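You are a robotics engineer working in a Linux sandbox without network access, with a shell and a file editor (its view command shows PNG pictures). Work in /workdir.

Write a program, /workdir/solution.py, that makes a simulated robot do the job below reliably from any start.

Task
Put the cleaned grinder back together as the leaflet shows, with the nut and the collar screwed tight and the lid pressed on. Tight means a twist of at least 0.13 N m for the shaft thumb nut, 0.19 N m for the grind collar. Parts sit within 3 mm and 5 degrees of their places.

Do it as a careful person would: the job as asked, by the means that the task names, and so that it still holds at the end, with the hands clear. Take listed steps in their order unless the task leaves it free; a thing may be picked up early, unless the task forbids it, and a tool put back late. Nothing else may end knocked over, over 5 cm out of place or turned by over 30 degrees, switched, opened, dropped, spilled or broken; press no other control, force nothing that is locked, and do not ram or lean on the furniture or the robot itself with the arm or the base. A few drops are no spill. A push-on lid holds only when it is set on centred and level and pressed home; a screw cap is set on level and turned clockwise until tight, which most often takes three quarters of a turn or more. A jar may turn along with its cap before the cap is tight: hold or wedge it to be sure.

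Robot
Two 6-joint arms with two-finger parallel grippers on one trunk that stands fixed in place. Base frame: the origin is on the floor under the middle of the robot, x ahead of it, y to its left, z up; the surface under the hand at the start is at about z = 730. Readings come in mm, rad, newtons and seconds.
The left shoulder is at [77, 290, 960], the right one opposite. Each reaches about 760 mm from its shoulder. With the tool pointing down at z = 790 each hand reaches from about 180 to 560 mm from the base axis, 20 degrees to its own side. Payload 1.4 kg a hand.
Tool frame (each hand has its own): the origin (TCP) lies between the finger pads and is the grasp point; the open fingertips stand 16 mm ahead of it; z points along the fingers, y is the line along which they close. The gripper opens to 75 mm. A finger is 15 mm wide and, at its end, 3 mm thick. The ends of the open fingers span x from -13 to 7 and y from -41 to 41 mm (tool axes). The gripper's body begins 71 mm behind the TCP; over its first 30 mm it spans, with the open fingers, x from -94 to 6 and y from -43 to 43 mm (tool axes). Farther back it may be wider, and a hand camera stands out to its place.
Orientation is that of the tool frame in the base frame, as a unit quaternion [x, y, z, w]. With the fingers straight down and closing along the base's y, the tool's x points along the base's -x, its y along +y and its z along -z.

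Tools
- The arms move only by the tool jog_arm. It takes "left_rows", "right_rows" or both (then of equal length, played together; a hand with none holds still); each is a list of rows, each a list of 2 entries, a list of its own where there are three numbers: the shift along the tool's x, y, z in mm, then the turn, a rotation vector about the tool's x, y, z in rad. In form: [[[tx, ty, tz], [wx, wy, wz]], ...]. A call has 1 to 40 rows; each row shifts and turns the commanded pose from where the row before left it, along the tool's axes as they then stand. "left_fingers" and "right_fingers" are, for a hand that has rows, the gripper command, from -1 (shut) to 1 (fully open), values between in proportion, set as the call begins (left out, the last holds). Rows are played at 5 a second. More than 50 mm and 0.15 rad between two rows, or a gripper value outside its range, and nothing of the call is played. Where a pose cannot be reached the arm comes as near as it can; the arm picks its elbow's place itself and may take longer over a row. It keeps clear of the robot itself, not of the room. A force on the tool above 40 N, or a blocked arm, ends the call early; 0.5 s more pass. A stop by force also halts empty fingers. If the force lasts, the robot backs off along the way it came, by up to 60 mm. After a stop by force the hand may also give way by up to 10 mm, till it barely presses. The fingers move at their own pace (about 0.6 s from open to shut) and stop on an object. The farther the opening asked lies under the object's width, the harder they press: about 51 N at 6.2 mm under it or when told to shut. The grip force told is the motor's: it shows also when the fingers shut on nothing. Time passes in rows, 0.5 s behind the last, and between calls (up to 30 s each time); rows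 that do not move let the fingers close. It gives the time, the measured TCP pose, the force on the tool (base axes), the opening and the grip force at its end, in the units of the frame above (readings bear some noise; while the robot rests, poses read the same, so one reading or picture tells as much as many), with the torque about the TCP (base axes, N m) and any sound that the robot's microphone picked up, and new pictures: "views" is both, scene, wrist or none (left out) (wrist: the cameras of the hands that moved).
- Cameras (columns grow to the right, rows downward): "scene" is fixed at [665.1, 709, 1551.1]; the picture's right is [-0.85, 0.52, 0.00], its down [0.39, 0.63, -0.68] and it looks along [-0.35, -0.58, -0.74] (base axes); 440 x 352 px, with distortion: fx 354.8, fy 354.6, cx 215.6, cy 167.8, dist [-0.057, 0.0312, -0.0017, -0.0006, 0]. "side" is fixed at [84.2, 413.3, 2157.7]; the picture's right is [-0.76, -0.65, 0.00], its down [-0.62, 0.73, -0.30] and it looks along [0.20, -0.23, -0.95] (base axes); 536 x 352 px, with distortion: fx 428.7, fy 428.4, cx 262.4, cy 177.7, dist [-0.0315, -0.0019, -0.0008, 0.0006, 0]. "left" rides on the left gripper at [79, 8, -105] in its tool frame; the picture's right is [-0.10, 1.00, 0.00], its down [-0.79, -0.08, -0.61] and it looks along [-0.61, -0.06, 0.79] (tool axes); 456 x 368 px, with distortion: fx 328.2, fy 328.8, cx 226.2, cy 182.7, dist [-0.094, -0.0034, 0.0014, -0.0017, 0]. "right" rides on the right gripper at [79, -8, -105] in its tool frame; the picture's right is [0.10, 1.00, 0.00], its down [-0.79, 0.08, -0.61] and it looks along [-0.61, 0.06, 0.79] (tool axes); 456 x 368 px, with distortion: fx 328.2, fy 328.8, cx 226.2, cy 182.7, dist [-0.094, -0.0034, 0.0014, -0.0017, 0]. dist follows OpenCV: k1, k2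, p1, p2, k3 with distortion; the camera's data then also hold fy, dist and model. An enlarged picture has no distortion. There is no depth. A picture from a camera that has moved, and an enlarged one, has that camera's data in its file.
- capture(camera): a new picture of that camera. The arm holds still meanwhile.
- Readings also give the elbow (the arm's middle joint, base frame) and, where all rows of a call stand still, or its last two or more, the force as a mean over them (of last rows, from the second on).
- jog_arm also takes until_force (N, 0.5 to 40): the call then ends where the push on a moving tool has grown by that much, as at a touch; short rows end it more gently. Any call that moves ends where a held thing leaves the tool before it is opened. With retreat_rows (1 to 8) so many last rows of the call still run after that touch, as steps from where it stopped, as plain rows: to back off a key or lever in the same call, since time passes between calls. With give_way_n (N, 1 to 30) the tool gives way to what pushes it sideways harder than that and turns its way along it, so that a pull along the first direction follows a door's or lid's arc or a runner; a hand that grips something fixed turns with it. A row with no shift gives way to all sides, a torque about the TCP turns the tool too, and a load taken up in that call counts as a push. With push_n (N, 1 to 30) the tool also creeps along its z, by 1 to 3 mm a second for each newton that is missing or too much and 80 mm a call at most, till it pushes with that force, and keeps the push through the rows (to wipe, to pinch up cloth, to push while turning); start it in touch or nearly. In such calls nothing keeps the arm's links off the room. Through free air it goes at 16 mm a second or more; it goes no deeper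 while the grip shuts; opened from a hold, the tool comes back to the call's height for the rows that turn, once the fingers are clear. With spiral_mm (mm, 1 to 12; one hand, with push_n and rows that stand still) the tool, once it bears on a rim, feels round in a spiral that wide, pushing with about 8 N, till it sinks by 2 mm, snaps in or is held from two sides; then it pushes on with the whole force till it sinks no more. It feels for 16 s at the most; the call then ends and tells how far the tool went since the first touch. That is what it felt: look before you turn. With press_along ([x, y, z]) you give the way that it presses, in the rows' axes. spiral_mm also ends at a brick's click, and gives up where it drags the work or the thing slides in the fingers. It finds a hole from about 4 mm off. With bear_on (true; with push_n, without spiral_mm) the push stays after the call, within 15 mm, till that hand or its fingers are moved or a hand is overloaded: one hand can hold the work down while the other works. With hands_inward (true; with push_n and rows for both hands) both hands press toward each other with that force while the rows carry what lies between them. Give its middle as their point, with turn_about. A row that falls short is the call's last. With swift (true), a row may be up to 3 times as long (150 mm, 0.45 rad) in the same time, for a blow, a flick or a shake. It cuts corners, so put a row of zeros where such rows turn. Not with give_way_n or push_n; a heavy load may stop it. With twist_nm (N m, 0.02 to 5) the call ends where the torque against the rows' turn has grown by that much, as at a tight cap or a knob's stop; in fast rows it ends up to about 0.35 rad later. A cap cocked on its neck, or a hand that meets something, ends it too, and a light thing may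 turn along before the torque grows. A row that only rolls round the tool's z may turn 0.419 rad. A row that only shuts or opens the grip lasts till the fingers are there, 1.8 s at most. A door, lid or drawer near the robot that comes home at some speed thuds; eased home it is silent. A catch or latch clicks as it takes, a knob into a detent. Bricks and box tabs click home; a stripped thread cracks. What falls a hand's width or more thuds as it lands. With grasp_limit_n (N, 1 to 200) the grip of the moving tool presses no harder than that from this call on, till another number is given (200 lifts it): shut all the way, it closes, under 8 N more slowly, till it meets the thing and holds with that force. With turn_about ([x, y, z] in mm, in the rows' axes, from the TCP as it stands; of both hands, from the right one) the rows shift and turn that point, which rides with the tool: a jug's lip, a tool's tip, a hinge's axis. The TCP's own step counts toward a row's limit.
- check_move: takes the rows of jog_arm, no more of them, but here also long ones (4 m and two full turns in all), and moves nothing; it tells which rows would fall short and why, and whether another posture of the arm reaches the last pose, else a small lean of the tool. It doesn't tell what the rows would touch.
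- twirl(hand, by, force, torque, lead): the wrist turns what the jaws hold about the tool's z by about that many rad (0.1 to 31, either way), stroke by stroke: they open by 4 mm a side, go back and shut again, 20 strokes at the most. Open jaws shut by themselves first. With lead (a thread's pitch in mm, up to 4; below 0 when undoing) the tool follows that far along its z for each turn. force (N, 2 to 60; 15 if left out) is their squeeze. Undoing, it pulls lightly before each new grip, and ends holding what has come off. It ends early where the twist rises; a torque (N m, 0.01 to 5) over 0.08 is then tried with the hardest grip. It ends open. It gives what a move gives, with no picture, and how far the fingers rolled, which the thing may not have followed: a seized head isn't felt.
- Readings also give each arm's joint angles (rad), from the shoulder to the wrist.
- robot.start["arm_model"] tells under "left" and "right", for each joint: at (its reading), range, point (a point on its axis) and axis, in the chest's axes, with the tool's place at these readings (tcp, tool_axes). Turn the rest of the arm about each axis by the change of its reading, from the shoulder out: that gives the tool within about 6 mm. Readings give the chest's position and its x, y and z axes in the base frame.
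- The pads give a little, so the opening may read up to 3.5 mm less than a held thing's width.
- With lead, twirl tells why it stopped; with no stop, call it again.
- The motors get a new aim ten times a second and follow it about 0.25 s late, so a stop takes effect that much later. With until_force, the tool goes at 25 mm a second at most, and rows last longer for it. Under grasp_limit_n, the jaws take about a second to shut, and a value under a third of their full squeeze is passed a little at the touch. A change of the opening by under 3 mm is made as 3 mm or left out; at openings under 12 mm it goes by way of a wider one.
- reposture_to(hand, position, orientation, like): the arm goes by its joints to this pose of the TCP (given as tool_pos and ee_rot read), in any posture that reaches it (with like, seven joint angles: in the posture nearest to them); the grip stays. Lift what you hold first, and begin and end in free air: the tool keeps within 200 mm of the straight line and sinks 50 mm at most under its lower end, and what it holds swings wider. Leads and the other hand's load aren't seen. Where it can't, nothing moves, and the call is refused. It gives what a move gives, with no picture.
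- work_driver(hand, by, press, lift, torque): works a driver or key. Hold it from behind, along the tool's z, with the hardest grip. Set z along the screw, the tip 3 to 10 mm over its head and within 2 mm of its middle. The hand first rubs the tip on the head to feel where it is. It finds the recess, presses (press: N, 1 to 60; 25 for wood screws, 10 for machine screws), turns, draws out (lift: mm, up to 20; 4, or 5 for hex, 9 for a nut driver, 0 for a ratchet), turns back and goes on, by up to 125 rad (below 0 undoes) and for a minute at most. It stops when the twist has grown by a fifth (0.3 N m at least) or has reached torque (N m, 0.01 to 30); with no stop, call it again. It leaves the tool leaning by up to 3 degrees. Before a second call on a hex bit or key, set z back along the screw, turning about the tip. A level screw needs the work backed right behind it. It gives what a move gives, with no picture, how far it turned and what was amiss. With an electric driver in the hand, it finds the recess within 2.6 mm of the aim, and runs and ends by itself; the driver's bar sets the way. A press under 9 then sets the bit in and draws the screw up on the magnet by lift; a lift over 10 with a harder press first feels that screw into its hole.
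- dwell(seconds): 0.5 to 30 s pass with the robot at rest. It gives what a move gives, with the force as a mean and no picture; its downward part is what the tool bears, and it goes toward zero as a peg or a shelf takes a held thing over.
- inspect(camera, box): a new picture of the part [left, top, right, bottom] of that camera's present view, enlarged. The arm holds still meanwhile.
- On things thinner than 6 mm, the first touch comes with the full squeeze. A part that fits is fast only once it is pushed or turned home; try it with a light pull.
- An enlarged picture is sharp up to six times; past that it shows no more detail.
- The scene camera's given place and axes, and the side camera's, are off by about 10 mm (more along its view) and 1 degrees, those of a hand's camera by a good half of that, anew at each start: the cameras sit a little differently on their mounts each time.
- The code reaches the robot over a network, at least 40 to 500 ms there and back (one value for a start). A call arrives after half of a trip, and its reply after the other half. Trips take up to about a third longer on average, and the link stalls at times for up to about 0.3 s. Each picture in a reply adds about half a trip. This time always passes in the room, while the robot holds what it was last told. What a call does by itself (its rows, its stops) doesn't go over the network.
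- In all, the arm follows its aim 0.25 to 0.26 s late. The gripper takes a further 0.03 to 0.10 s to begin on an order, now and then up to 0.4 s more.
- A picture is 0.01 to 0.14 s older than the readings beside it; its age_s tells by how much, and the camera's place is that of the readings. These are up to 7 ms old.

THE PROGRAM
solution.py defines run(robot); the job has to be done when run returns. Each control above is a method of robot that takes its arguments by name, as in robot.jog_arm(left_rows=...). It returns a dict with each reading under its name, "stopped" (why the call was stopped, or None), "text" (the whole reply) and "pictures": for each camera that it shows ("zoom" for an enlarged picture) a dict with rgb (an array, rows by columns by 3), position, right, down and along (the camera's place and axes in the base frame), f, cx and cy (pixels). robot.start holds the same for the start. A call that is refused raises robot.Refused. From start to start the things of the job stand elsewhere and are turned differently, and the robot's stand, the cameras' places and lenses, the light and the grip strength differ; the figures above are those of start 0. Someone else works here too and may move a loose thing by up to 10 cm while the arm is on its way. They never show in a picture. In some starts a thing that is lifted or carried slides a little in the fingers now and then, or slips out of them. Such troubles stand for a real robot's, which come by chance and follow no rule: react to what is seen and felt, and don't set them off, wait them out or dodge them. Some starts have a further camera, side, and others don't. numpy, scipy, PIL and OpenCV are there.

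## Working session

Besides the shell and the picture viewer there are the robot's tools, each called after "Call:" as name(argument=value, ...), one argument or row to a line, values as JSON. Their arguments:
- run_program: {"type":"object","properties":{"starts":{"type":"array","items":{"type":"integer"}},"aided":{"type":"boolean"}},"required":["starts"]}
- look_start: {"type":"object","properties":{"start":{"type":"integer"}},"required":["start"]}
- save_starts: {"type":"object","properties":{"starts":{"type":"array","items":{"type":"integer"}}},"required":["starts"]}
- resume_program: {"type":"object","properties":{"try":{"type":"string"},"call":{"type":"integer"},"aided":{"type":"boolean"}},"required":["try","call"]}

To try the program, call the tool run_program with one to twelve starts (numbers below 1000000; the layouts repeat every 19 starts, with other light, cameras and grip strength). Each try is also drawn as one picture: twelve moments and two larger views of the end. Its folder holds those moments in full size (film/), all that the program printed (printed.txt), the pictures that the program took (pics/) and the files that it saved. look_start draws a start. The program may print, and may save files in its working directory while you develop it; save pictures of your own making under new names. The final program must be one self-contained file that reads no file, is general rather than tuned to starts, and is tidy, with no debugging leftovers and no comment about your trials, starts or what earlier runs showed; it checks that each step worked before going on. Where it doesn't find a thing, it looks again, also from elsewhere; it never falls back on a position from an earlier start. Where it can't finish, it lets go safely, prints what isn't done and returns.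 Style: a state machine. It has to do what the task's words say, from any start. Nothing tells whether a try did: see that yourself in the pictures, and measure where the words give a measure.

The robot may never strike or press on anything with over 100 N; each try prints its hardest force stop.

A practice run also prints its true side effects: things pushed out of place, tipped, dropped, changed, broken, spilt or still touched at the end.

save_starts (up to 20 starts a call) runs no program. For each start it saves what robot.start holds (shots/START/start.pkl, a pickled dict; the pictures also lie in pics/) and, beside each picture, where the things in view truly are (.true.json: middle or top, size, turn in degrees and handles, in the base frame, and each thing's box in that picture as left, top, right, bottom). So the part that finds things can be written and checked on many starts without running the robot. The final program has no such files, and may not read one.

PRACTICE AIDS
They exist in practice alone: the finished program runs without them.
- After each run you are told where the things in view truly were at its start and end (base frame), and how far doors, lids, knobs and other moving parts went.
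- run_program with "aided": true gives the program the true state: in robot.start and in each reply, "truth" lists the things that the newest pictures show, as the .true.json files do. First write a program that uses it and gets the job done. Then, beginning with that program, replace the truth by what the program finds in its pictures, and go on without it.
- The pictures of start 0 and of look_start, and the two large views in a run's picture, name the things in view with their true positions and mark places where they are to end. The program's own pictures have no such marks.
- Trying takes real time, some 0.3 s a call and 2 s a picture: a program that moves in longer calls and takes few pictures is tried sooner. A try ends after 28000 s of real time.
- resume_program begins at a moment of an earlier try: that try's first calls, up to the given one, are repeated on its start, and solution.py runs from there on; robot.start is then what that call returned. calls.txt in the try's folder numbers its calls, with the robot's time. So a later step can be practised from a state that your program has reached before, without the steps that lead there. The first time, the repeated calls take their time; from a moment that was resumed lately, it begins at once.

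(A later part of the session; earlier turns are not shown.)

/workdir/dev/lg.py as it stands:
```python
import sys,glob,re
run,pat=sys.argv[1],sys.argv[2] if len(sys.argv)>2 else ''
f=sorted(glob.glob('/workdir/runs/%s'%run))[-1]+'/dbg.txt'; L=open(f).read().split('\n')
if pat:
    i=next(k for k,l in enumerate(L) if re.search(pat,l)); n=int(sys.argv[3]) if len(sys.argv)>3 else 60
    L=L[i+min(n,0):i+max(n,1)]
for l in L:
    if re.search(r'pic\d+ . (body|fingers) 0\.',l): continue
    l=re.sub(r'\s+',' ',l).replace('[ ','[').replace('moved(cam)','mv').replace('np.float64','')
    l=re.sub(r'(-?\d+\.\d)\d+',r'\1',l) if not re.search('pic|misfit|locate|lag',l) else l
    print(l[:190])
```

Call:
run_program(
  starts=[0,1,2,4,5,7,10,12],
  aided=true,
)

```text
start 0: the program ran to its end; ended at 1884 s after 1350 calls; force stops 0; side effects: none; picture: runs/040_start0/film.png
truly, at the start (base frame, mm): blue grinder body middle [488.0, 5.0, 827.0], turned 82.0 degrees; catch cup middle [401.0, 115.0, 769.0], turned -82.0 degrees; grinder chute middle [319.0, 210.0, 757.0], turned -172.0 degrees; brass sweeper middle [320.0, 375.0, 746.0], turned 147.0 degrees; cone burr middle [455.0, 465.0, 738.0], turned -162.0 degrees; white spacer middle [414.0, 368.0, 750.0], turned -89.0 degrees; carrier spring middle [436.0, 204.0, 747.0], turned 21.0 degrees; carrier spring middle [381.0, 213.0, 747.0], turned 127.0 degrees; carrier spring middle [420.0, 168.0, 747.0], turned 62.0 degrees; red burr carrier middle [509.0, 194.0, 752.0], turned -105.0 degrees; ring burr middle [599.0, 362.0, 750.0], turned 119.0 degrees; orange bean guard middle [535.0, -393.0, 755.0], turned -7.0 degrees; blue hopper middle [407.0, -345.0, 758.0], turned 101.0 degrees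; rubber bellows middle [596.0, -112.0, 759.0], turned -8.0 degrees; shaft thumb nut middle [499.0, 344.0, 746.0], turned -7.0 degrees; grind collar middle [379.0, -141.0, 762.0], turned 137.0 degrees
truly, at the end (base frame, mm): blue grinder body middle [488.0, 5.0, 827.0], turned 82.0 degrees; catch cup middle [538.0, -1.0, 793.0], turned -98.0 degrees; grinder chute middle [520.0, 0.0, 848.0], turned 82.0 degrees; brass sweeper middle [449.0, 11.0, 876.0], turned 99.0 degrees; cone burr middle [449.0, 10.0, 890.0], turned 142.0 degrees; white spacer middle [449.0, 11.0, 901.0], turned -144.0 degrees; carrier spring middle [436.0, 204.0, 747.0], turned 21.0 degrees; carrier spring middle [477.0, 82.0, 745.0], turned -146.0 degrees; carrier spring middle [420.0, 168.0, 747.0], turned 62.0 degrees; red burr carrier middle [509.0, 194.0, 752.0], turned -105.0 degrees; ring burr middle [599.0, 362.0, 750.0], turned 119.0 degrees; orange bean guard middle [535.0, -393.0, 755.0], turned -7.0 degrees; blue hopper middle [407.0, -345.0, 758.0], turned 101.0 degrees; rubber bellows middle [596.0, -112.0, 759.0], turned -8.0 degrees; shaft thumb nut middle [450.0, 10.0, 909.0], turned -55.0 degrees; grind collar middle [379.0, -141.0, 762.0], turned 137.0 degrees
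! spring: the spring is not where it was [c531 t854 r1265]
! spring: the spring is not where it was [c538 t859 r1290]
! spring: the spring is not where it was [c555 t898 r1338]
! spring: the spring is not where it was [c608 t978 r1438]
! spring: not found: spring [c684 t1082 r1543]
! spring: not found: spring [c759 t1176 r1638]
! spring: the spring is not where it was [c825 t1255 r1738]
! spring: not found: spring [c897 t1349 r1833]
! spring: the spring is not where it was [c904 t1356 r1856]
! spring: not found: spring [c978 t1447 r1948]
! spring: not found: spring [c1051 t1537 r2045]
! spring: not found: spring [c1126 t1626 r2141]
! spring: not found: spring [c1201 t1711 r2232]
! spring: not found: spring [c1274 t1797 r2323]
! spring: not found: spring [c1348 t1878 r2417]
give_up 6 [c1348 t1878 r2417]
finish 6 [c1348 t1878 r2417]
[c1350 t1884 r2420]

start 1: the program ran to its end; ended at 578 s after 233 calls; force stops 0; side effects: none; picture: runs/040_start1/film.png
truly, at the start (base frame, mm): blue grinder body middle [506.0, -80.0, 827.0], turned 85.0 degrees; catch cup middle [453.0, 53.0, 769.0], turned -115.0 degrees; grinder chute middle [649.0, 15.0, 757.0], turned -4.0 degrees; brass sweeper middle [427.0, 218.0, 746.0], turned -147.0 degrees; cone burr middle [379.0, 394.0, 738.0], turned -122.0 degrees; white spacer middle [477.0, 319.0, 750.0], turned -90.0 degrees; carrier spring middle [550.0, 28.0, 747.0], turned 59.0 degrees; carrier spring middle [520.0, 150.0, 747.0], turned 94.0 degrees; carrier spring middle [555.0, 172.0, 747.0], turned 82.0 degrees; red burr carrier middle [598.0, 114.0, 752.0], turned -90.0 degrees; ring burr middle [629.0, 206.0, 751.0], turned 149.0 degrees; orange bean guard middle [327.0, -365.0, 752.0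], turned -28.0 degrees; blue hopper middle [496.0, -428.0, 758.0], turned 83.0 degrees; rubber bellows middle [639.0, -256.0, 759.0], turned -32.0 degrees; shaft thumb nut middle [537.0, 375.0, 736.0], turned -30.0 degrees; grind collar middle [498.0, -232.0, 762.0], turned 31.0 degrees
truly, at the end (base frame, mm): blue grinder body middle [506.0, -80.0, 827.0], turned 85.0 degrees; catch cup middle [556.0, -85.0, 793.0], turned -146.0 degrees; grinder chute middle [649.0, 15.0, 757.0], turned -4.0 degrees; brass sweeper middle [427.0, 218.0, 746.0], turned -147.0 degrees; cone burr middle [379.0, 394.0, 738.0], turned -122.0 degrees; white spacer middle [477.0, 319.0, 750.0], turned -90.0 degrees; carrier spring middle [550.0, 28.0, 747.0], turned 59.0 degrees; carrier spring middle [520.0, 150.0, 747.0], turned 94.0 degrees; carrier spring middle [555.0, 172.0, 747.0], turned 82.0 degrees; red burr carrier middle [598.0, 114.0, 752.0], turned -90.0 degrees; ring burr middle [629.0, 206.0, 751.0], turned 149.0 degrees; orange bean guard middle [327.0, -365.0, 752.0], turned -28.0 degrees; blue hopper middle [496.0, -428.0, 758.0], turned 83.0 degrees; rubber bellows middle [639.0, -256.0, 759.0], turned -32.0 degrees; shaft thumb nut middle [537.0, 375.0, 736.0], turned -30.0 degrees; grind collar middle [498.0, -232.0, 762.0], turned 31.0 degrees
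! chute: the chute cannot be taken as planned [c118 t192 r336]
! chute: the chute is not where it was [c120 t196 r341]
! chute: the chute is not where it was [c131 t228 r379]
! chute: the chute is not where it was [c144 t248 r421]
! chute: the chute is not where it was [c151 t267 r466]
! chute: the chute is not where it was [c158 t300 r497]
! chute: the chute is not where it was [c165 t318 r530]
! chute: the chute is not where it was [c172 t342 r566]
! chute: the chute is not where it was [c179 t366 r609]
! chute: the chute is not where it was [c186 t394 r643]
! chute: the chute is not where it was [c193 t416 r672]
! chute: the chute is not where it was [c205 t460 r737]
! chute: the chute is not where it was [c212 t483 r768]
! chute: the chute is not where it was [c219 t503 r809]
! chute: the chute is not where it was [c231 t557 r870]
give_up 1 [c231 t557 r870]
finish 1 [c231 t557 r870]
[c233 t578 r881]

start 2: the program ran to its end; ended at 1630 s after 971 calls; force stops 0; side effects: gr bellows is still touched; picture: runs/040_start2/film.png
truly, at the start (base frame, mm): blue grinder body middle [336.0, -18.0, 822.0], turned -105.0 degrees; catch cup middle [499.0, 49.0, 769.0], turned -75.0 degrees; grinder chute middle [257.0, 111.0, 741.0], turned -151.0 degrees; brass sweeper middle [609.0, 326.0, 746.0], turned 51.0 degrees; cone burr middle [598.0, 236.0, 748.0], turned -168.0 degrees; white spacer middle [430.0, 370.0, 750.0], turned -90.0 degrees; carrier spring middle [426.0, 240.0, 747.0], turned 47.0 degrees; carrier spring middle [488.0, 166.0, 747.0], turned -54.0 degrees; carrier spring middle [435.0, 164.0, 747.0], turned -15.0 degrees; red burr carrier middle [550.0, 165.0, 752.0], turned -90.0 degrees; ring burr middle [482.0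, 381.0, 751.0], turned 176.0 degrees; orange bean guard middle [603.0, -283.0, 755.0], turned -24.0 degrees; blue hopper middle [324.0, -309.0, 758.0], turned -168.0 degrees; rubber bellows middle [479.0, -175.0, 759.0], turned 61.0 degrees; shaft thumb nut middle [547.0, 401.0, 746.0], turned -128.0 degrees; grind collar middle [365.0, -155.0, 762.0], turned -90.0 degrees
truly, at the end (base frame, mm): blue grinder body middle [335.0, -17.0, 822.0], turned -105.0 degrees; catch cup middle [289.0, -4.0, 785.0], turned 154.0 degrees; grinder chute middle [302.0, -8.0, 841.0], turned -105.0 degrees; brass sweeper middle [368.0, -27.0, 874.0], turned -1.0 degrees; cone burr middle [367.0, -27.0, 888.0], turned 154.0 degrees; white spacer middle [367.0, -26.0, 898.0], turned -154.0 degrees; carrier spring middle [343.0, -51.0, 873.0], turned 53.0 degrees; carrier spring middle [401.0, -36.0, 877.0], turned -3.0 degrees; carrier spring middle [359.0, 7.0, 873.0], turned -63.0 degrees; red burr carrier middle [372.0, -28.0, 886.0], turned -106.0 degrees; ring burr middle [366.0, -27.0, 892.0], turned 176.0 degrees; orange bean guard middle [365.0, -25.0, 921.0], turned 19.0 degrees; blue hopper middle [364.0, -26.0, 935.0], turned -119.0 degrees; rubber bellows middle [370.0, -405.0, 968.0], turned 39.0 degrees; shaft thumb nut middle [366.0, -26.0, 906.0], turned 153.0 degrees; grind collar middle [367.0, -26.0, 902.0], turned -119.0 degrees
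! spring: the spring is not where it was [c434 t739 r1045]
! spring: the spring is not in its place [c531 t900 r1233]
! spring: the fingers missed the spring [c545 t926 r1264]
! spring: the spring is not in its place [c556 t945 r1284]
! spring: the fingers missed the spring [c570 t974 r1311]
! bellows: the bellows is not in the fingers as it was [c922 t1538 r2433]
! bellows: the bellows is not in the fingers as it was [c950 t1583 r2493]
! bellows: no place to set the bellows down [c960 t1607 r2534]
! bellows: no place to set the bellows down [c962 t1616 r2540]
! bellows: no place to set the bellows down [c964 t1618 r2543]
! bellows: no place to set the bellows down [c966 t1621 r2547]
! bellows: no place to set the bellows down [c968 t1624 r2550]
! bellows: no place to set the bellows down [c970 t1627 r2553]
give_up 14 [c970 t1627 r2553]
finish 14 [c970 t1627 r2553]
[c971 t1630 r2557]

start 4: the program ran to its end; ended at 2624 s after 1697 calls; force stops 0; side effects: gr bellows on the floor; picture: runs/040_start4/film.png
truly, at the start (base frame, mm): blue grinder body middle [545.0, -17.0, 827.0], turned -114.0 degrees; catch cup middle [450.0, 125.0, 769.0], turned -90.0 degrees; grinder chute middle [444.0, 210.0, 761.0], turned -90.0 degrees; brass sweeper middle [634.0, 361.0, 746.0], turned -16.0 degrees; cone burr middle [411.0, 303.0, 748.0], turned -30.0 degrees; white spacer middle [530.0, 370.0, 750.0], turned -90.0 degrees; carrier spring middle [479.0, 170.0, 747.0], turned -164.0 degrees; carrier spring middle [525.0, 143.0, 747.0], turned 38.0 degrees; carrier spring middle [530.0, 249.0, 747.0], turned -83.0 degrees; red burr carrier middle [594.0, 188.0, 752.0], turned -7.0 degrees; ring burr middle [467.0, 458.0, 741.0], turned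 -64.0 degrees; orange bean guard middle [447.0, -292.0, 755.0], turned 88.0 degrees; blue hopper middle [408.0, -414.0, 758.0], turned -35.0 degrees; rubber bellows middle [690.0, -176.0, 759.0], turned 77.0 degrees; shaft thumb nut middle [408.0, 244.0, 746.0], turned -179.0 degrees; grind collar middle [454.0, -203.0, 762.0], turned 92.0 degrees
truly, at the end (base frame, mm): blue grinder body middle [545.0, -17.0, 827.0], turned -114.0 degrees; catch cup middle [499.0, 4.0, 793.0], turned -86.0 degrees; grinder chute middle [515.0, -4.0, 848.0], turned -114.0 degrees; brass sweeper middle [579.0, -32.0, 876.0], turned -39.0 degrees; cone burr middle [580.0, -32.0, 890.0], turned -74.0 degrees; white spacer middle [580.0, -32.0, 901.0], turned -146.0 degrees; carrier spring middle [611.0, -46.0, 877.0], turned -157.0 degrees; carrier spring middle [552.0, -53.0, 877.0], turned -7.0 degrees; red burr carrier middle [579.0, -27.0, 888.0], turned 3.0 degrees; ring burr middle [579.0, -32.0, 894.0], turned -127.0 degrees; orange bean guard middle [579.0, -33.0, 923.0], turned 110.0 degrees; blue hopper middle [581.0, -32.0, 937.0], turned 6.0 degrees; rubber bellows middle [-1553.0, 1104.0, 28.0], turned 154.0 degrees; shaft thumb nut middle [580.0, -32.0, 909.0], turned 123.0 degrees; grind collar middle [580.0, -32.0, 904.0], turned -81.0 degrees; walnut bellows lid middle [562.0, -280.0, 749.0], turned -178.0 degrees
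! bellows: the bellows is not in the fingers as it was [c879 t1558 r2501]
! bellows: the bellows is not where it was [c895 t1591 r2538]
! bellows: the bellows is not where it was [c959 t1690 r2669]
! bellows: not found: bellows [c1031 t1779 r2742]
! bellows: not found: bellows [c1099 t1868 r2809]
! bellows: not found: bellows [c1167 t1953 r2871]
! bellows: not found: bellows [c1240 t2058 r2962]
! bellows: not found: bellows [c1303 t2135 r3029]
! bellows: not found: bellows [c1371 t2216 r3099]
! bellows: not found: bellows [c1433 t2291 r3166]
! bellows: not found: bellows [c1496 t2370 r3235]
! bellows: not found: bellows [c1554 t2439 r3293]
! bellows: not found: bellows [c1627 t2529 r3370]
! bellows: not found: bellows [c1695 t2615 r3448]
give_up 14 [c1695 t2615 r3448]
finish 14 [c1695 t2615 r3448]
[c1697 t2624 r3452]

start 5: the program ran to its end; ended at 2506 s after 1722 calls; force stops 0; side effects: gr bellows on the floor; picture: runs/040_start5/film.png
truly, at the start (base frame, mm): blue grinder body middle [477.0, 45.0, 827.0], turned -90.0 degrees; catch cup middle [429.0, 161.0, 769.0], turned -138.0 degrees; grinder chute middle [302.0, 195.0, 741.0], turned -177.0 degrees; brass sweeper middle [344.0, 427.0, 746.0], turned -87.0 degrees; cone burr middle [566.0, 398.0, 748.0], turned 152.0 degrees; white spacer middle [480.0, 420.0, 750.0], turned -90.0 degrees; carrier spring middle [544.0, 217.0, 747.0], turned -147.0 degrees; carrier spring middle [476.0, 265.0, 747.0], turned -15.0 degrees; carrier spring middle [481.0, 300.0, 747.0], turned 26.0 degrees; red burr carrier middle [591.0, 156.0, 752.0], turned 93.0 degrees; ring burr middle [446.0, 487.0, 746.0], turned -177.0 degrees; orange bean guard middle [614.0, -284.0, 755.0], turned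 63.0 degrees; blue hopper middle [381.0, -303.0, 758.0], turned -18.0 degrees; rubber bellows middle [523.0, -169.0, 759.0], turned -166.0 degrees; shaft thumb nut middle [508.0, 522.0, 736.0], turned 24.0 degrees; grind collar middle [415.0, -105.0, 762.0], turned -90.0 degrees
truly, at the end (base frame, mm): blue grinder body middle [477.0, 45.0, 827.0], turned -90.0 degrees; catch cup middle [426.0, 45.0, 793.0], turned -126.0 degrees; grinder chute middle [444.0, 45.0, 848.0], turned -90.0 degrees; brass sweeper middle [515.0, 45.0, 876.0], turned -151.0 degrees; cone burr middle [514.0, 45.0, 890.0], turned 80.0 degrees; white spacer middle [515.0, 45.0, 901.0], turned -137.0 degrees; carrier spring middle [498.0, 16.0, 877.0], turned -154.0 degrees; carrier spring middle [497.0, 75.0, 877.0], turned 19.0 degrees; carrier spring middle [550.0, 45.0, 877.0], turned -56.0 degrees; red burr carrier middle [512.0, 41.0, 888.0], turned 149.0 degrees; ring burr middle [514.0, 46.0, 894.0], turned 71.0 degrees; orange bean guard middle [514.0, 45.0, 923.0], turned 93.0 degrees; blue hopper middle [514.0, 45.0, 937.0], turned 3.0 degrees; rubber bellows middle [828.0, 3214.0, 29.0], turned -76.0 degrees; shaft thumb nut middle [515.0, 45.0, 909.0], turned -57.0 degrees; grind collar middle [515.0, 45.0, 904.0], turned 108.0 degrees
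! cone: the cone is not where it was [c218 t370 r546]
! carrier: the left arm was stopped: stopped in row 5 (left hand): the held thing left the tool; the  [c620 t1049 r1454]
! bellows: the right arm cannot reach there [c946 t1602 r2685]
! bellows: the bellows is not where it was [c961 t1633 r2724]
! bellows: the bellows is not where it was [c1013 t1709 r2805]
! bellows: not found: bellows [c1086 t1784 r2867]
! bellows: not found: bellows [c1155 t1866 r2935]
! bellows: not found: bellows [c1224 t1947 r3011]
! bellows: not found: bellows [c1287 t2015 r3077]
! bellows: not found: bellows [c1351 t2085 r3140]
! bellows: not found: bellows [c1413 t2161 r3213]
! bellows: not found: bellows [c1476 t2229 r3277]
! bellows: not found: bellows [c1540 t2299 r3344]
! bellows: not found: bellows [c1598 t2364 r3407]
! bellows: not found: bellows [c1656 t2427 r3471]
! bellows: not found: bellows [c1720 t2499 r3539]
give_up 14 [c1720 t2499 r3539]
finish 14 [c1720 t2499 r3539]
[c1722 t2506 r3542]

start 7: the program ran to its end; ended at 2225 s after 2631 calls; force stops 0; side effects: none; picture: runs/040_start7/film.png
truly, at the start (base frame, mm): blue grinder body middle [313.0, -20.0, 827.0], turned -91.0 degrees; catch cup middle [318.0, 86.0, 769.0], turned -47.0 degrees; grinder chute middle [207.0, 203.0, 757.0], turned 138.0 degrees; brass sweeper middle [211.0, 424.0, 736.0], turned 117.0 degrees; cone burr middle [363.0, 276.0, 748.0], turned -31.0 degrees; white spacer middle [325.0, 355.0, 750.0], turned -91.0 degrees; carrier spring middle [417.0, 77.0, 747.0], turned -23.0 degrees; carrier spring middle [279.0, 237.0, 747.0], turned 149.0 degrees; carrier spring middle [391.0, 110.0, 747.0], turned 26.0 degrees; red burr carrier middle [349.0, 179.0,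 752.0], turned -88.0 degrees; ring burr middle [348.0, 426.0, 741.0], turned -57.0 degrees; orange bean guard middle [182.0, -314.0, 755.0], turned -90.0 degrees; blue hopper middle [266.0, -391.0, 758.0], turned 19.0 degrees; rubber bellows middle [420.0, -240.0, 759.0], turned -74.0 degrees; shaft thumb nut middle [422.0, 291.0, 746.0], turned -173.0 degrees; grind collar middle [280.0, -165.0, 762.0], turned 176.0 degrees
truly, at the end (base frame, mm): blue grinder body middle [313.0, -19.0, 827.0], turned -91.0 degrees; catch cup middle [261.0, -18.0, 793.0], turned -16.0 degrees; grinder chute middle [280.0, -18.0, 848.0], turned -91.0 degrees; brass sweeper middle [351.0, -20.0, 876.0], turned 103.0 degrees; cone burr middle [351.0, -21.0, 890.0], turned -77.0 degrees; white spacer middle [351.0, -20.0, 901.0], turned -153.0 degrees; carrier spring middle [385.0, -21.0, 877.0], turned -84.0 degrees; carrier spring middle [334.0, 10.0, 877.0], turned 91.0 degrees; carrier spring middle [333.0, -50.0, 877.0], turned 53.0 degrees; red burr carrier middle [355.0, -21.0, 888.0], turned -91.0 degrees; ring burr middle [350.0, -20.0, 894.0], turned -161.0 degrees; orange bean guard middle [182.0, -314.0, 755.0], turned -90.0 degrees; blue hopper middle [266.0, -391.0, 758.0], turned 19.0 degrees; rubber bellows middle [420.0, -240.0, 759.0], turned -74.0 degrees; shaft thumb nut middle [351.0, -20.0, 909.0], turned 126.0 degrees; grind collar middle [351.0, -20.0, 905.0], turned -171.0 degrees
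! cup: the cup is not where it was [c88 t123 r242]
! chute: the chute cannot be taken as planned [c146 t199 r319]
! guard: the guard is not where it was [c762 t1149 r1646]
! guard: not found: guard [c844 t1221 r1713]
! guard: not found: guard [c912 t1291 r1781]
! guard: not found: guard [c989 t1364 r1850]
! guard: not found: guard [c1069 t1441 r1922]
! guard: the guard is not where it was [c1106 t1479 r1957]
! guard: the right arm was stopped: out of reach [c1110 t1484 r1960]
! guard: not found: guard [c1193 t1557 r2027]
! guard: not found: guard [c1269 t1623 r2092]
! guard: the guard is not where it was [c1345 t1668 r2134]
! guard: not found: guard [c1427 t1743 r2203]
! guard: the guard is not where it was [c1956 t1765 r2419]
! guard: not found: guard [c2040 t1984 r2503]
! guard: the guard is not where it was [c2546 t2011 r2710]
! guard: not found: guard [c2629 t2219 r2777]
give_up 12 [c2629 t2219 r2777]
finish 12 [c2629 t2219 r2777]
[c2631 t2225 r2779]

start 10: the program ran to its end; ended at 665 s after 272 calls; force stops 0; side effects: none; picture: runs/040_start10/film.png
truly, at the start (base frame, mm): blue grinder body middle [477.0, -5.0, 827.0], turned -90.0 degrees; catch cup middle [447.0, 97.0, 769.0], turned 12.0 degrees; grinder chute middle [677.0, 65.0, 744.0], turned 138.0 degrees; brass sweeper middle [335.0, 370.0, 744.0], turned -123.0 degrees; cone burr middle [548.0, 441.0, 738.0], turned 43.0 degrees; white spacer middle [480.0, 370.0, 750.0], turned -90.0 degrees; carrier spring middle [467.0, 237.0, 747.0], turned 180.0 degrees; carrier spring middle [432.0, 213.0, 747.0], turned -41.0 degrees; carrier spring middle [505.0, 198.0, 747.0], turned 170.0 degrees; red burr carrier middle [575.0, 115.0, 752.0], turned 21.0 degrees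; ring burr middle [348.0, 451.0, 741.0], turned -147.0 degrees; orange bean guard middle [331.0, -258.0, 752.0], turned 163.0 degrees; blue hopper middle [636.0, -331.0, 758.0], turned 169.0 degrees; rubber bellows middle [670.0, -220.0, 757.0], turned 101.0 degrees; shaft thumb nut middle [553.0, 374.0, 746.0], turned 9.0 degrees; grind collar middle [415.0, -155.0, 762.0], turned -90.0 degrees
truly, at the end (base frame, mm): blue grinder body middle [477.0, -5.0, 827.0], turned -90.0 degrees; catch cup middle [426.0, -6.0, 793.0], turned 48.0 degrees; grinder chute middle [677.0, 65.0, 744.0], turned 138.0 degrees; brass sweeper middle [335.0, 370.0, 744.0], turned -123.0 degrees; cone burr middle [548.0, 441.0, 738.0], turned 43.0 degrees; white spacer middle [480.0, 370.0, 750.0], turned -90.0 degrees; carrier spring middle [467.0, 237.0, 747.0], turned 180.0 degrees; carrier spring middle [432.0, 213.0, 747.0], turned -41.0 degrees; carrier spring middle [505.0, 198.0, 747.0], turned 170.0 degrees; red burr carrier middle [575.0, 115.0, 752.0], turned 21.0 degrees; ring burr middle [348.0, 451.0, 741.0], turned -147.0 degrees; orange bean guard middle [331.0, -258.0, 752.0], turned 163.0 degrees; blue hopper middle [636.0, -331.0, 758.0], turned 169.0 degrees; rubber bellows middle [670.0, -220.0, 757.0], turned 101.0 degrees; shaft thumb nut middle [553.0, 374.0, 746.0], turned 9.0 degrees; grind collar middle [415.0, -155.0, 762.0], turned -90.0 degrees
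! chute: the chute is not where it was [c125 t178 r321]
! chute: the chute is not where it was [c137 t208 r384]
! chute: the chute is not where it was [c144 t235 r430]
! chute: the chute is not where it was [c156 t288 r515]
! chute: the chute is not where it was [c168 t339 r569]
! chute: the chute is not where it was [c175 t351 r605]
! chute: the chute is not where it was [c187 t385 r652]
! chute: the chute is not where it was [c194 t407 r689]
! chute: the chute is not where it was [c206 t458 r745]
! chute: the chute is not where it was [c213 t471 r777]
! chute: the chute is not where it was [c225 t508 r831]
! chute: the chute is not where it was [c238 t542 r865]
! chute: the chute is not where it was [c250 t575 r918]
! chute: the chute is not where it was [c257 t597 r941]
! chute: the chute is not where it was [c269 t631 r1000]
give_up 1 [c269 t631 r1000]
finish 1 [c269 t631 r1000]
[c272 t665 r1012]

start 12: the program ran to its end; ended at 669 s after 431 calls; force stops 0; side effects: none; picture: runs/040_start12/film.png
truly, at the start (base frame, mm): blue grinder body middle [282.0, -138.0, 827.0], turned 86.0 degrees; catch cup middle [332.0, 129.0, 769.0], turned 171.0 degrees; grinder chute middle [178.0, -26.0, 741.0], turned -30.0 degrees; brass sweeper middle [426.0, 234.0, 746.0], turned 159.0 degrees; cone burr middle [337.0, 191.0, 748.0], turned -176.0 degrees; white spacer middle [336.0, 267.0, 750.0], turned -90.0 degrees; carrier spring middle [306.0, 38.0, 747.0], turned 119.0 degrees; carrier spring middle [408.0, -20.0, 747.0], turned -32.0 degrees; carrier spring middle [294.0, 76.0, 747.0], turned 162.0 degrees; red burr carrier middle [452.0, 78.0, 752.0], turned -54.0 degrees; ring burr middle [381.0, 323.0, 748.0], turned 98.0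 degrees; orange bean guard middle [186.0, -364.0, 752.0], turned 139.0 degrees; blue hopper middle [314.0, -540.0, 755.0], turned -31.0 degrees; rubber bellows middle [486.0, -256.0, 759.0], turned 64.0 degrees; shaft thumb nut middle [200.0, 197.0, 746.0], turned 97.0 degrees; grind collar middle [272.0, -258.0, 762.0], turned -90.0 degrees
truly, at the end (base frame, mm): blue grinder body middle [282.0, -138.0, 827.0], turned 86.0 degrees; catch cup middle [332.0, -141.0, 793.0], turned 136.0 degrees; grinder chute middle [469.0, -109.0, 751.0], turned -3.0 degrees; brass sweeper middle [426.0, 234.0, 746.0], turned 159.0 degrees; cone burr middle [337.0, 191.0, 748.0], turned -176.0 degrees; white spacer middle [336.0, 267.0, 750.0], turned -90.0 degrees; carrier spring middle [306.0, 38.0, 747.0], turned 119.0 degrees; carrier spring middle [408.0, -20.0, 747.0], turned -32.0 degrees; carrier spring middle [294.0, 76.0, 747.0], turned 162.0 degrees; red burr carrier middle [452.0, 78.0, 752.0], turned -54.0 degrees; ring burr middle [381.0, 323.0, 748.0], turned 98.0 degrees; orange bean guard middle [186.0, -364.0, 752.0], turned 139.0 degrees; blue hopper middle [314.0, -540.0, 755.0], turned -31.0 degrees; rubber bellows middle [486.0, -256.0, 759.0], turned 64.0 degrees; shaft thumb nut middle [200.0, 197.0, 746.0], turned 97.0 degrees; grind collar middle [272.0, -258.0, 762.0], turned -90.0 degrees
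! chute: the chute is not where it was [c135 t214 r381]
give_up 1 [c430 t666 r907]
finish 1 [c430 t666 r907]
[c431 t669 r909]
```

```bash
cd /workdir; python3 dev/lg.py 040_start2 '== fetch bellows' 130 | cut -c1-170
```

```text
== fetch bellows [c899 t1506 r2398]
 plan_grasp 0.0s ('right', 0.6, 7.4, 21.4, 'pitch 25/25', 'pad [-6.2 23.4 33.5 ]')
 pic172 r bellows 0.71/543 mv [0.1 0.5 -0.9] err [-1.8 -2.3 0.8] tilt 0.2/0
 plan_grasp 0.0s ('right', 0.6, 7.4, 21.4, 'pitch 25/25', 'pad [-6.2 23.4 33.5 ]')
 grip ((21.4),) -> 21.1 read-aim [0.6 -0.1 3.6]
 grip ((21.4),) -> 21.1 read-aim [0.0 -0.5 3.3]
 settle miss [0.2 0.5 -1.5] bias [-0.2 0.0 -1.9 ]
 pic173 r bellows 0.66/491 mv [-0.2 -0.3 -0.8] err [-1.9 -2.5 0.9] tilt 0.2/0
 grip ((12.4),) -> 12.0 read-aim [0.6 -0.2 3.2]
 grip ((12.4),) -> 12.0 read-aim [-0.5 -0.6 1.3]
 grip ((12.4),) -> 12.0 read-aim [-0.9 -1.0 0.6]
 grip ((12.4),) -> 12.0 read-aim [-1.3 -1.2 0.0]
 settle miss [0.8 0.4 1.2] bias [0.5 0.8 -1.3]
 grip (0, 20) -> 5.3 read-aim [-1.2 -1.0 0.1]
== seat bellows [c916 t1529 r2415]
 pic174 r body FAIL mv [0. 0. 0.] err [-0.4 -2.9 1.1] tilt 3.7/4
 pic174 r collar 0.74/179 mv [-1.2 -1. -0.8] err [-0.1 -3.1 1.4] tilt 3.7/4
 pic174 r hopper 0.71/449 mv [0.1 0.5 -0.1] err [0.2 -2.5 0.6] tilt 4.0/4
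 pic174 r bellows FAIL mv [0. 0. 0.] err [0.5 -1.7 1.3] tilt 3.5/5
 pic175 r body FAIL mv [0. 0. 0.] err [-0.4 -3.1 1.1] tilt 3.7/4
 pic175 r collar 0.74/159 mv [-0. -0. 0.] err [-0.1 -3.1 1.4] tilt 3.7/4
 pic175 r hopper 0.72/442 mv [-0. 0.1 0. ] err [0.2 -2.5 0.6] tilt 4.1/4
 pic175 r bellows FAIL mv [0. 0. 0.] err [0.4 -1.7 1.3] tilt 3.6/5
 pic176 r body FAIL mv [0. 0. 0.] err [-0.3 -3.1 1. ] tilt 3.8/4
 pic176 r collar 0.72/164 mv [-0. -0. -0.] err [-0.1 -3.1 1.4] tilt 3.7/4
 pic176 r hopper 0.74/448 mv [0. 0. 0.] err [0.2 -2.4 0.6] tilt 4.1/4
 pic176 r bellows FAIL mv [0. 0. 0.] err [0.3 -1.7 1.3] tilt 3.6/5
! bellows: the bellows is not in the fingers as it was [c922 t1538 r2433]
 File "solution.py", line 2653, in seat
 seat = self.insert(arm, part)
 File "solution.py", line 1925, in insert
 self.see_held(arm, lambda: self.compare(arm, part))
 ~~~~~~~~~~~~~^^^^^^^^^^^^^^^^^^^^^^^^^^^^^^^^^^^^^^
 File "solution.py", line 1867, in see_held
 raise Setback(f"the {part.kind} is not in the fingers as it was")

SETBACK 6 call 922
Setback: the bellows is not in the fingers as it was.
== recover bellows [c922 t1538 r2433]
== lay_aside bellows [c924 t1545 r2439]
 pic177 r bellows FAIL mv [0. 0. 0.] err [-0.8 -2.3 -0.2] tilt 0.4/2
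 pic178 r bellows FAIL mv [0. 0. 0.] err [-0.8 -2.5 0.6] tilt 0.4/2
 pic179 r bellows FAIL mv [0. 0. 0.] err [-0.9 -1.6 0.5] tilt 0.4/2
 glide miss [0.6 1.5 0.7] bias [0. 0. 0.]
 advance miss [0.7 1.2 -1.5]
 grip (13,) -> 13.5 read-aim [0.1 -0.6 0.3]
== fetch bellows [c933 t1564 r2467]
 plan_grasp 0.0s ('right', 0.9, 7.4, 21.4, 'pitch 25/25', 'pad [0. -24.3 33.5]')
 pic180 r bellows 0.76/543 mv [-3.1 -0. -2. ] err [-0.3 -3.8 0.1] tilt 0.1/0
 plan_grasp 0.0s ('right', 0.9, 7.4, 21.4, 'pitch 25/25', 'pad [0. -24.3 33.5]')
 grip ((21.4),) -> 21.4 read-aim [0.7 1.3 2.6 ]
 grip ((21.4),) -> 21.4 read-aim [0.8 1.2 2.2]
 settle miss [-0.5 -0.2 -0.9] bias [-0.3 -0.8 -1.3]
 pic181 r bellows 0.72/488 mv [0.2 -0.1 -0.6] err [-0.7 -4. 0.2] tilt 0.1/0
 grip ((12.4),) -> 12.5 read-aim [0.5 -0.1 2.2]
 grip ((12.4),) -> 12.5 read-aim [0.6 -0.7 1.7]
 settle miss [-0.2 1.1 0.0] bias [-0.5 0.0 -1.8]
 grip (0, 20) -> 5.5 read-aim [0.8 -0.1 1.7]
== seat bellows [c946 t1578 r2480]
 pic182 r body FAIL mv [0. 0. 0.] err [-0.3 -3. 1. ] tilt 3.7/4
 pic182 r collar 0.66/176 mv [-0.1 -0.1 0. ] err [-0. -3. 1.3] tilt 3.7/4
 pic182 r hopper 0.72/443 mv [0. -0. 0.1] err [0.3 -2.3 0.6] tilt 4.2/4
 pic182 r bellows FAIL mv [0. 0. 0.] err [-0.1 -4. 2.1] tilt 3.7/3
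 pic183 r body FAIL mv [0. 0. 0.] err [-0.3 -3. 1. ] tilt 3.7/4
 pic183 r collar 0.68/184 mv [0. -0. 0.] err [-0. -3. 1.3] tilt 3.7/4
 pic183 r hopper 0.73/443 mv [0. -0. 0.1] err [0.3 -2.3 0.6] tilt 4.2/4
 pic183 r bellows FAIL mv [0. 0. 0.] err [-0.1 -4. 2.2] tilt 3.7/3
 pic184 r body FAIL mv [0. 0. 0.] err [-0.3 -3. 1. ] tilt 3.7/4
 pic184 r collar 0.68/196 mv [-0. -0. 0.] err [-0. -3. 1.3] tilt 3.7/4
 pic184 r hopper 0.74/443 mv [0. -0. 0.1] err [0.3 -2.3 0.6] tilt 4.2/4
 pic184 r bellows FAIL mv [0. 0. 0.] err [-0.2 -4.1 2.3] tilt 3.7/3
! bellows: the bellows is not in the fingers as it was [c950 t1583 r2493]
 File "solution.py", line 2653, in seat
 seat = self.insert(arm, part)
 File "solution.py", line 1925, in insert
 self.see_held(arm, lambda: self.compare(arm, part))
 ~~~~~~~~~~~~~^^^^^^^^^^^^^^^^^^^^^^^^^^^^^^^^^^^^^^
 File "solution.py", line 1867, in see_held
 raise Setback(f"the {part.kind} is not in the fingers as it was")

SETBACK 7 call 950
Setback: the bellows is not in the fingers as it was.
== recover bellows [c950 t1583 r2493]
== lay_aside bellows [c952 t1590 r2498]
 pic185 r bellows FAIL mv [0. 0. 0.] err [-0.8 -3.1 1.3] tilt 0.9/1
 pic186 r bellows FAIL mv [0. 0. 0.] err [-0.9 -2.9 1.3] tilt 0.9/1
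 pic187 r bellows 0.87/80 mv [-46.7 45.1 37.8] err [70.4 -8. 23.8] tilt 61.7/1
 pic188 r bellows FAIL mv [0. 0. 0.] err [63.6 -5.4 -34.1] tilt 89.9/57
 pic189 r bellows FAIL mv [0. 0. 0.] err [63.6 -5.4 -34.1] tilt 89.9/57
 pic190 r bellows 0.99/84 mv [29.6 20.1 1.7] err [58.9 29.8 -32. ] tilt 87.6/57
! bellows: no place to set the bellows down [c960 t1607 r2534]
 File "solution.py", line 2648, in lay_aside
 self.set_down(self.part.holder, self.to_board(self.part))
 ~~~~~~~~~~~~~^^^^^^^^^^^^^^^^^^^^^^^^^^^^^^^^^^^^^^^^^^^^
 File "solution.py", line 1970, in set_down
 raise Setback(f"no place to set the {part.kind} down")

SETBACK 8 call 960
Setback: no place to set the bellows down.
== recover bellows [c960 t1607 r2534]
== lay_aside bellows [c962 t1616 r2540]
! bellows: no place to set the bellows down [c962 t1616 r2540]
 File "solution.py", line 2648, in lay_aside
 self.set_down(self.part.holder, self.to_board(self.part))
 ~~~~~~~~~~~~~^^^^^^^^^^^^^^^^^^^^^^^^^^^^^^^^^^^^^^^^^^^^
 File "solution.py", line 1970, in set_down
 raise Setback(f"no place to set the {part.kind} down")

SETBACK 9 call 962
Setback: no place to set the bellows down.
== recover bellows [c962 t1616 r2540]
== lay_aside bellows [c964 t1618 r2543]
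! bellows: no place to set the bellows down [c964 t1618 r2543]
 File "solution.py", line 2648, in lay_aside
 self.set_down(self.part.holder, self.to_board(self.part))
 ~~~~~~~~~~~~~^^^^^^^^^^^^^^^^^^^^^^^^^^^^^^^^^^^^^^^^^^^^
 File "solution.py", line 1970, in set_down
 raise Setback(f"no place to set the {part.kind} down")

SETBACK 10 call 964
Setback: no place to set the bellows down.
== recover bellows [c964 t1618 r2543]
== lay_aside bellows [c966 t1621 r2547]
! bellows: no place to set the bellows down [c966 t1621 r2547]
 File "solution.py", line 2648, in lay_aside
 self.set_down(self.part.holder, self.to_board(self.part))
 ~~~~~~~~~~~~~^^^^^^^^^^^^^^^^^^^^^^^^^^^^^^^^^^^^^^^^^^^^
 File "solution.py", line 1970, in set_down
 raise Setback(f"no place to set the {part.kind} down")
```

```bash
cd /workdir && python3 dev/lg.py 040_start4 '== fetch bellows' 60 | cut -c1-170; echo; python3 dev/lg.py 040_start5 '== fetch bellows' 75 | cut -c1-170
```

```text
== fetch bellows [c859 t1529 r2470]
 plan_grasp 0.0s ('right', 2.7, 7.4, 21.4, 'pitch 45/45', 'pad [-12.1 21.0 33.5 ]')
 pic157 r bellows 0.67/438 mv [0.7 1. -1.4] err [-1.9 0.4 0.4] tilt 0.2/0
 plan_grasp 0.0s ('right', 2.7, 7.4, 21.4, 'pitch 45/45', 'pad [-12.1 21.0 33.5 ]')
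 pic158 r bellows 0.69/383 mv [-0.6 -0.4 -0.7] err [-2.1 0.2 0.5] tilt 0.1/0
 plan_grasp 0.0s ('right', 2.7, 7.4, 21.4, 'pitch 45/45', 'pad [-12.1 21.0 33.5 ]')
 grip ((21.4),) -> 21.5 read-aim [1.4 -0.4 2.9]
 grip ((21.4),) -> 21.5 read-aim [0.9 -0.4 2.2]
 settle miss [-0.3 0.3 -0.7] bias [-0.6 0.1 -1.5]
 pic159 r bellows 0.59/492 mv [0.5 -0.6 -0.4] err [-2.2 0.3 0.4] tilt 0.1/0
 grip ((12.4),) -> 12.2 read-aim [1.0 -0.5 3.9]
 grip ((12.4),) -> 12.2 read-aim [1.7 -0.6 3.5]
 settle miss [-0.9 0.3 -0.8] bias [-0.8 0.3 -2.7]
 grip (0, 20) -> 5.5 read-aim [1.5 -0.8 3.1]
== seat bellows [c875 t1554 r2489]
 pic160 r body FAIL mv [0. 0. 0.] err [0.2 0.6 -0.1] tilt 0.2/0
 pic160 r collar 0.70/20 mv [0.3 0.4 0.3] err [0.9 -0.2 0.3] tilt 0.4/0
 pic160 r hopper 0.61/269 mv [0.4 -1. -1.3] err [2.3 -1.2 -0.9] tilt 2.0/0
 pic160 r bellows FAIL mv [0. 0. 0.] err [3.2 1.4 0.8] tilt 1.7/2
 pic161 r body FAIL mv [0. 0. 0.] err [0.1 0.7 -0.1] tilt 0.2/0
 pic161 r collar 0.72/26 mv [-0.2 -0.1 0.3] err [0.7 -0.2 0.3] tilt 0.3/0
 pic161 r hopper 0.69/284 mv [0.1 0.4 -0.4] err [2.1 -1.1 -0.8] tilt 1.6/0
 pic161 r bellows FAIL mv [0. 0. 0.] err [3.1 1.7 0.6] tilt 1.8/2
 pic162 r body FAIL mv [0. 0. 0.] err [0.1 0.7 -0.1] tilt 0.2/0
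 pic162 r collar 0.72/32 mv [-0.2 -0.1 0.2] err [0.7 -0.2 0.3] tilt 0.3/0
 pic162 r hopper 0.77/287 mv [0. 0.2 -0.2] err [2. -1. -0.7] tilt 1.3/0
 pic162 r bellows FAIL mv [0. 0. 0.] err [3.1 1.8 0.7] tilt 1.8/2
! bellows: the bellows is not in the fingers as it was [c879 t1558 r2501]
 File "solution.py", line 2653, in seat
 seat = self.insert(arm, part)
 File "solution.py", line 1925, in insert
 self.see_held(arm, lambda: self.compare(arm, part))
 ~~~~~~~~~~~~~^^^^^^^^^^^^^^^^^^^^^^^^^^^^^^^^^^^^^^
 File "solution.py", line 1867, in see_held
 raise Setback(f"the {part.kind} is not in the fingers as it was")

SETBACK 1 call 879
Setback: the bellows is not in the fingers as it was.
== recover bellows [c879 t1558 r2501]
== lay_aside bellows [c881 t1566 r2506]
 pic163 r bellows FAIL mv [0. 0. 0.] err [-0.2 1.3 1.1] tilt 0.3/1
 pic164 r bellows 0.55/454 mv [-23.1 5.7 16.8] err [27.1 -7.8 6.4] tilt 7.2/1
 pic165 r bellows FAIL mv [0. 0. 0.] err [26.3 -7.4 10.5] tilt 0.4/7
 pic166 r bellows FAIL mv [0. 0. 0.] err [26.3 -7.4 10.4] tilt 0.4/7
 pic167 r bellows FAIL mv [0. 0. 0.] err [26.1 -8.3 10.4] tilt 0.4/7
 glide miss [0.4 -0.2 -4.0] bias [0. 0. 0.]
 advance miss [-8.7 -3.6 -11.5]
 grip (13,) -> 13.3 read-aim [-0.0 -0.1 -0.1]
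== fetch bellows [c893 t1589 r2536]
 plan_grasp 0.0s ('right', 3.1, 7.4, 21.4, 'pitch 45/45', 'pad [-6.2 -23.4 33.5 ]')
 pic168 r bellows FAIL mv [0. 0. 0.] err [30. -5.5 -0.1] tilt 0.0/0
! bellows: the bellows is not where it was [c895 t1591 r2538]
 File "solution.py", line 2642, in fetch
 self.take(part, grasp, onward)
 ~~~~~~~~~^^^^^^^^^^^^^^^^^^^^^
 File "solution.py", line 1826, in take
 self.look_for(arm, part)
 ~~~~~~~~~~~~~^^^^^^^^^^^
 File "solution.py", line 1815, in look_for
 raise Lost(part)

== fetch bellows [c920 t1566 r2625]
 plan_grasp 0.0s ('right', 2.0, 7.4, 21.4, 'pitch 40/40', 'pad [0. -24.3 33.5]')
 pic176 r bellows 0.65/526 mv [-0.3 0.1 -1.1] err [-0.2 -1.4 0.6] tilt 0.2/0
 plan_grasp 0.0s ('right', 2.0, 7.4, 21.4, 'pitch 40/40', 'pad [0. -24.3 33.5]')
 grip ((21.4),) -> 21.8 read-aim [1.4 0.4 2.4]
 grip ((21.4),) -> 21.8 read-aim [2.0 0.6 2.8 ]
 grip ((21.4),) -> 21.8 read-aim [2.1 0.5 1.9]
 settle miss [-0.8 0.2 0.1] bias [-1.3 -0.4 -1.9]
 pic177 r bellows 0.59/514 mv [-0.2 -0.5 -0.4] err [-0.3 -1.5 0.6] tilt 0.1/0
 grip ((12.4),) -> 12.9 read-aim [1.2 0.1 2.0]
 settle miss [0.1 0.6 0.0] bias [-1.3 -0.4 -1.9]
 grip (0, 20) -> 4.8 read-aim [1.8 0.3 1.9]
== seat bellows [c933 t1586 r2638]
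 pic178 r body FAIL mv [0. 0. 0.] err [1.1 -1.8 0.2] tilt 0.0/0
 pic178 r collar 0.75/155 mv [-0.7 -0.5 -0.1] err [1.8 -1.5 0.8] tilt 0.3/0
 pic178 r hopper 0.75/396 mv [-0.1 -0.1 -0.3] err [2.2 -1.4 0.3] tilt 0.3/0
 pic178 r bellows FAIL mv [0. 0. 0.] err [3.9 -1.2 1.2] tilt 0.6/1
 pic179 r body FAIL mv [0. 0. 0.] err [1.2 -1.8 0.1] tilt 0.0/0
 pic179 r collar 0.74/133 mv [0. -0. 0.1] err [1.8 -1.5 0.8] tilt 0.2/0
 pic179 r hopper 0.78/400 mv [-0.1 -0. -0.2] err [2.1 -1.5 0.3] tilt 0.2/0
 pic179 r bellows 0.46/439 mv [2.1 -2.3 -0.3] err [2.2 0. -1.1] tilt 1.5/1
 glide miss [-0.8 1.4 3.8] bias [-0.6 1.1 3.1 ]
 pic180 r body FAIL mv [0. 0. 0.] err [1.2 -1.8 0.1] tilt 0.0/0
 pic180 r collar 0.70/176 mv [-2.2 0.3 0.2] err [1.9 -1.7 0.8] tilt 0.2/0
 pic180 r hopper 0.62/255 mv [-0.1 0.2 -0.3] err [2.1 -1.7 0.5] tilt 0.2/0
 pic180 r bellows FAIL mv [0. 0. 0.] err [2.2 0. -1.6] tilt 0.7/1
 pic181 l body FAIL mv [0. 0. 0.] err [1.2 -2. 0.1] tilt 0.0/0
 pic181 l collar 0.70/134 mv [-0.6 -0.2 -0.3] err [1.9 -1.6 0.8] tilt 0.2/0
 pic181 l hopper 0.73/293 mv [0.5 -0.4 -0.3] err [2.4 -1.3 0.2] tilt 0.1/0
 pic181 l bellows FAIL mv [0. 0. 0.] err [3.3 0.1 -0.7] tilt 0.7/1
 pic182 r body FAIL mv [0. 0. 0.] err [1.2 -1.9 0.1] tilt 0.0/0
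 pic182 r collar 0.66/181 mv [0.8 -0.1 -0.1] err [1.8 -1.6 0.9] tilt 0.2/0
 pic182 r hopper 0.66/225 mv [0.1 0.1 -0.1] err [2.4 -1.2 0.2] tilt 0.1/0
 pic182 r bellows FAIL mv [0. 0. 0.] err [2.8 0.1 -1.4] tilt 0.9/1
 pic183 l body FAIL mv [0. 0. 0.] err [1.1 -1.9 0.1] tilt 0.0/0
 pic183 l collar 0.58/267 mv [-0. 0. 0.3] err [1.8 -1.7 0.8] tilt 0.2/0
 pic183 l hopper 0.79/252 mv [-0. -0. 0.] err [2.5 -1.2 0.1] tilt 0.1/0
 pic183 l bellows 0.49/448 mv [1.6 4.5 -5.3] err [3.2 4.6 3.7] tilt 10.1/1
 glide miss [1.0 0.8 1.0] bias [-0.1 1.6 3.6]
 pic184 r body FAIL mv [0. 0. 0.] err [1.1 -1.9 0.1] tilt 0.0/0
 pic184 r collar 0.72/275 mv [-0.3 -0.8 -0.3] err [1.8 -1.7 0.8] tilt 0.2/0
 pic184 r hopper 0.51/267 mv [-0.1 0.1 -0.2] err [2.4 -1.3 0.1] tilt 0.1/0
 pic184 r bellows FAIL mv [0. 0. 0.] err [2.7 5.1 2.8] tilt 0.7/9
 pic185 l body FAIL mv [0. 0. 0.] err [1.1 -2. 0.1] tilt 0.0/0
 pic185 l collar 0.75/187 mv [-0.1 0.2 -0.5] err [1.7 -1.6 0.9] tilt 0.2/0
 pic185 l hopper 0.66/314 mv [-0. -0. -0.] err [2.5 -1.2 0.1] tilt 0.1/0
 pic185 l bellows FAIL mv [0. 0. 0.] err [2.8 4.9 2.8] tilt 0.7/9
 pic186 r body FAIL mv [0. 0. 0.] err [1.1 -1.9 0.1] tilt 0.0/0
 pic186 r collar 0.65/241 mv [0.1 -0. 0.4] err [1.8 -1.6 0.9] tilt 0.2/0
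 pic186 r hopper 0.55/264 mv [-0. 0. -0.1] err [2.5 -1.2 0.1] tilt 0.1/0
 pic186 r bellows 0.54/397 mv [-14.4 -5.3 17. ] err [24. 0.9 -2.9] tilt 12.6/9
 pic187 l body FAIL mv [0. 0. 0.] err [1.1 -1.9 0.2] tilt 0.0/0
 pic187 l collar 0.74/129 mv [-0. 0.1 -0.2] err [1.7 -1.6 0.9] tilt 0.2/0
 pic187 l hopper 0.63/290 mv [-0. 0. -0.1] err [2.4 -1.1 0.1] tilt 0.0/0
 pic187 l bellows FAIL mv [0. 0. 0.] err [24. 1. -2.9] tilt 12.6/9
! bellows: the right arm cannot reach there [c946 t1602 r2685]
 File "solution.py", line 2811, in g
 t = time.process_time(); r = f(self, *a, **k); x = show(self, r, time.process_time() - t, *a, **k)
 ~^^^^^^^^^^^^^^^
 File "solution.py", line 1162, in glide
 path = self.line(shift(*self.bias) @ goal, way, self.RUN_UP * np.array([0.7, 1, 1, 0.8, 0.7, 0.5, 0.3, 0.1, 0]))
 File "solution.py", line 1153, in line
 raise Setback(f"the {self.side} arm cannot reach there")

SETBACK 3 call 946
Setback: the right arm cannot reach there.
== recover bellows [c946 t1602 r2685]
== lay_aside bellows [c949 t1611 r2705]
 pic188 r bellows FAIL mv [0. 0. 0.] err [21.2 0.7 -4.9] tilt 0.4/4
 pic189 r bellows 0.50/402 mv [2.7 -0.2 2.8] err [21.9 4.4 -5.9] tilt 0.4/4
 glide miss [2.4 2.5 0.9] bias [0. 0. 0.]
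 advance miss [1.6 1.8 2.0]
 grip (13,) -> 12.9 read-aim [-0.2 -1.4 -0.1]
== fetch bellows [c958 t1626 r2719]
 plan_grasp 0.0s ('left', 1.0, 7.4, 21.4, 'pitch 35/35', 'pad [-21.0 -12.1 33.5 ]')
```

```bash
cd /workdir && cat dev/sheet.py; python3 dev/sheet.py 040_start5 "177-183,186" 4 0.62; cp tmp/a.png tmp/b.png; python3 dev/sheet.py 040_start2 "172-174,177,187" 3 0.62
```

```text
import sys,glob,cv2,numpy as np
# usage: sheet.py RUN[_start] "1,2,5-8" cols scale
d=sorted(glob.glob('/workdir/runs/%s*'%sys.argv[1]))[0]; ns=[]
for p in sys.argv[2].split(','):
    a=p.split('-'); ns+=list(range(int(a[0]),int(a[-1])+1))
cols=int(sys.argv[3]) if len(sys.argv)>3 else 3; sc=float(sys.argv[4]) if len(sys.argv)>4 else 0.7
W,H=int(684*sc),int(560*sc)
ims=[cv2.resize(cv2.imread('%s/dbg/%03d.jpg'%(d,n)),(W,H),interpolation=cv2.INTER_AREA) for n in ns if glob.glob('%s/dbg/%03d.jpg'%(d,n))]
ims+=[ims[0]*0]*(-len(ims)%cols)
cv2.imwrite('/workdir/tmp/a.png',np.vstack([np.hstack(ims[i:i+cols]) for i in range(0,len(ims),cols)]))
```

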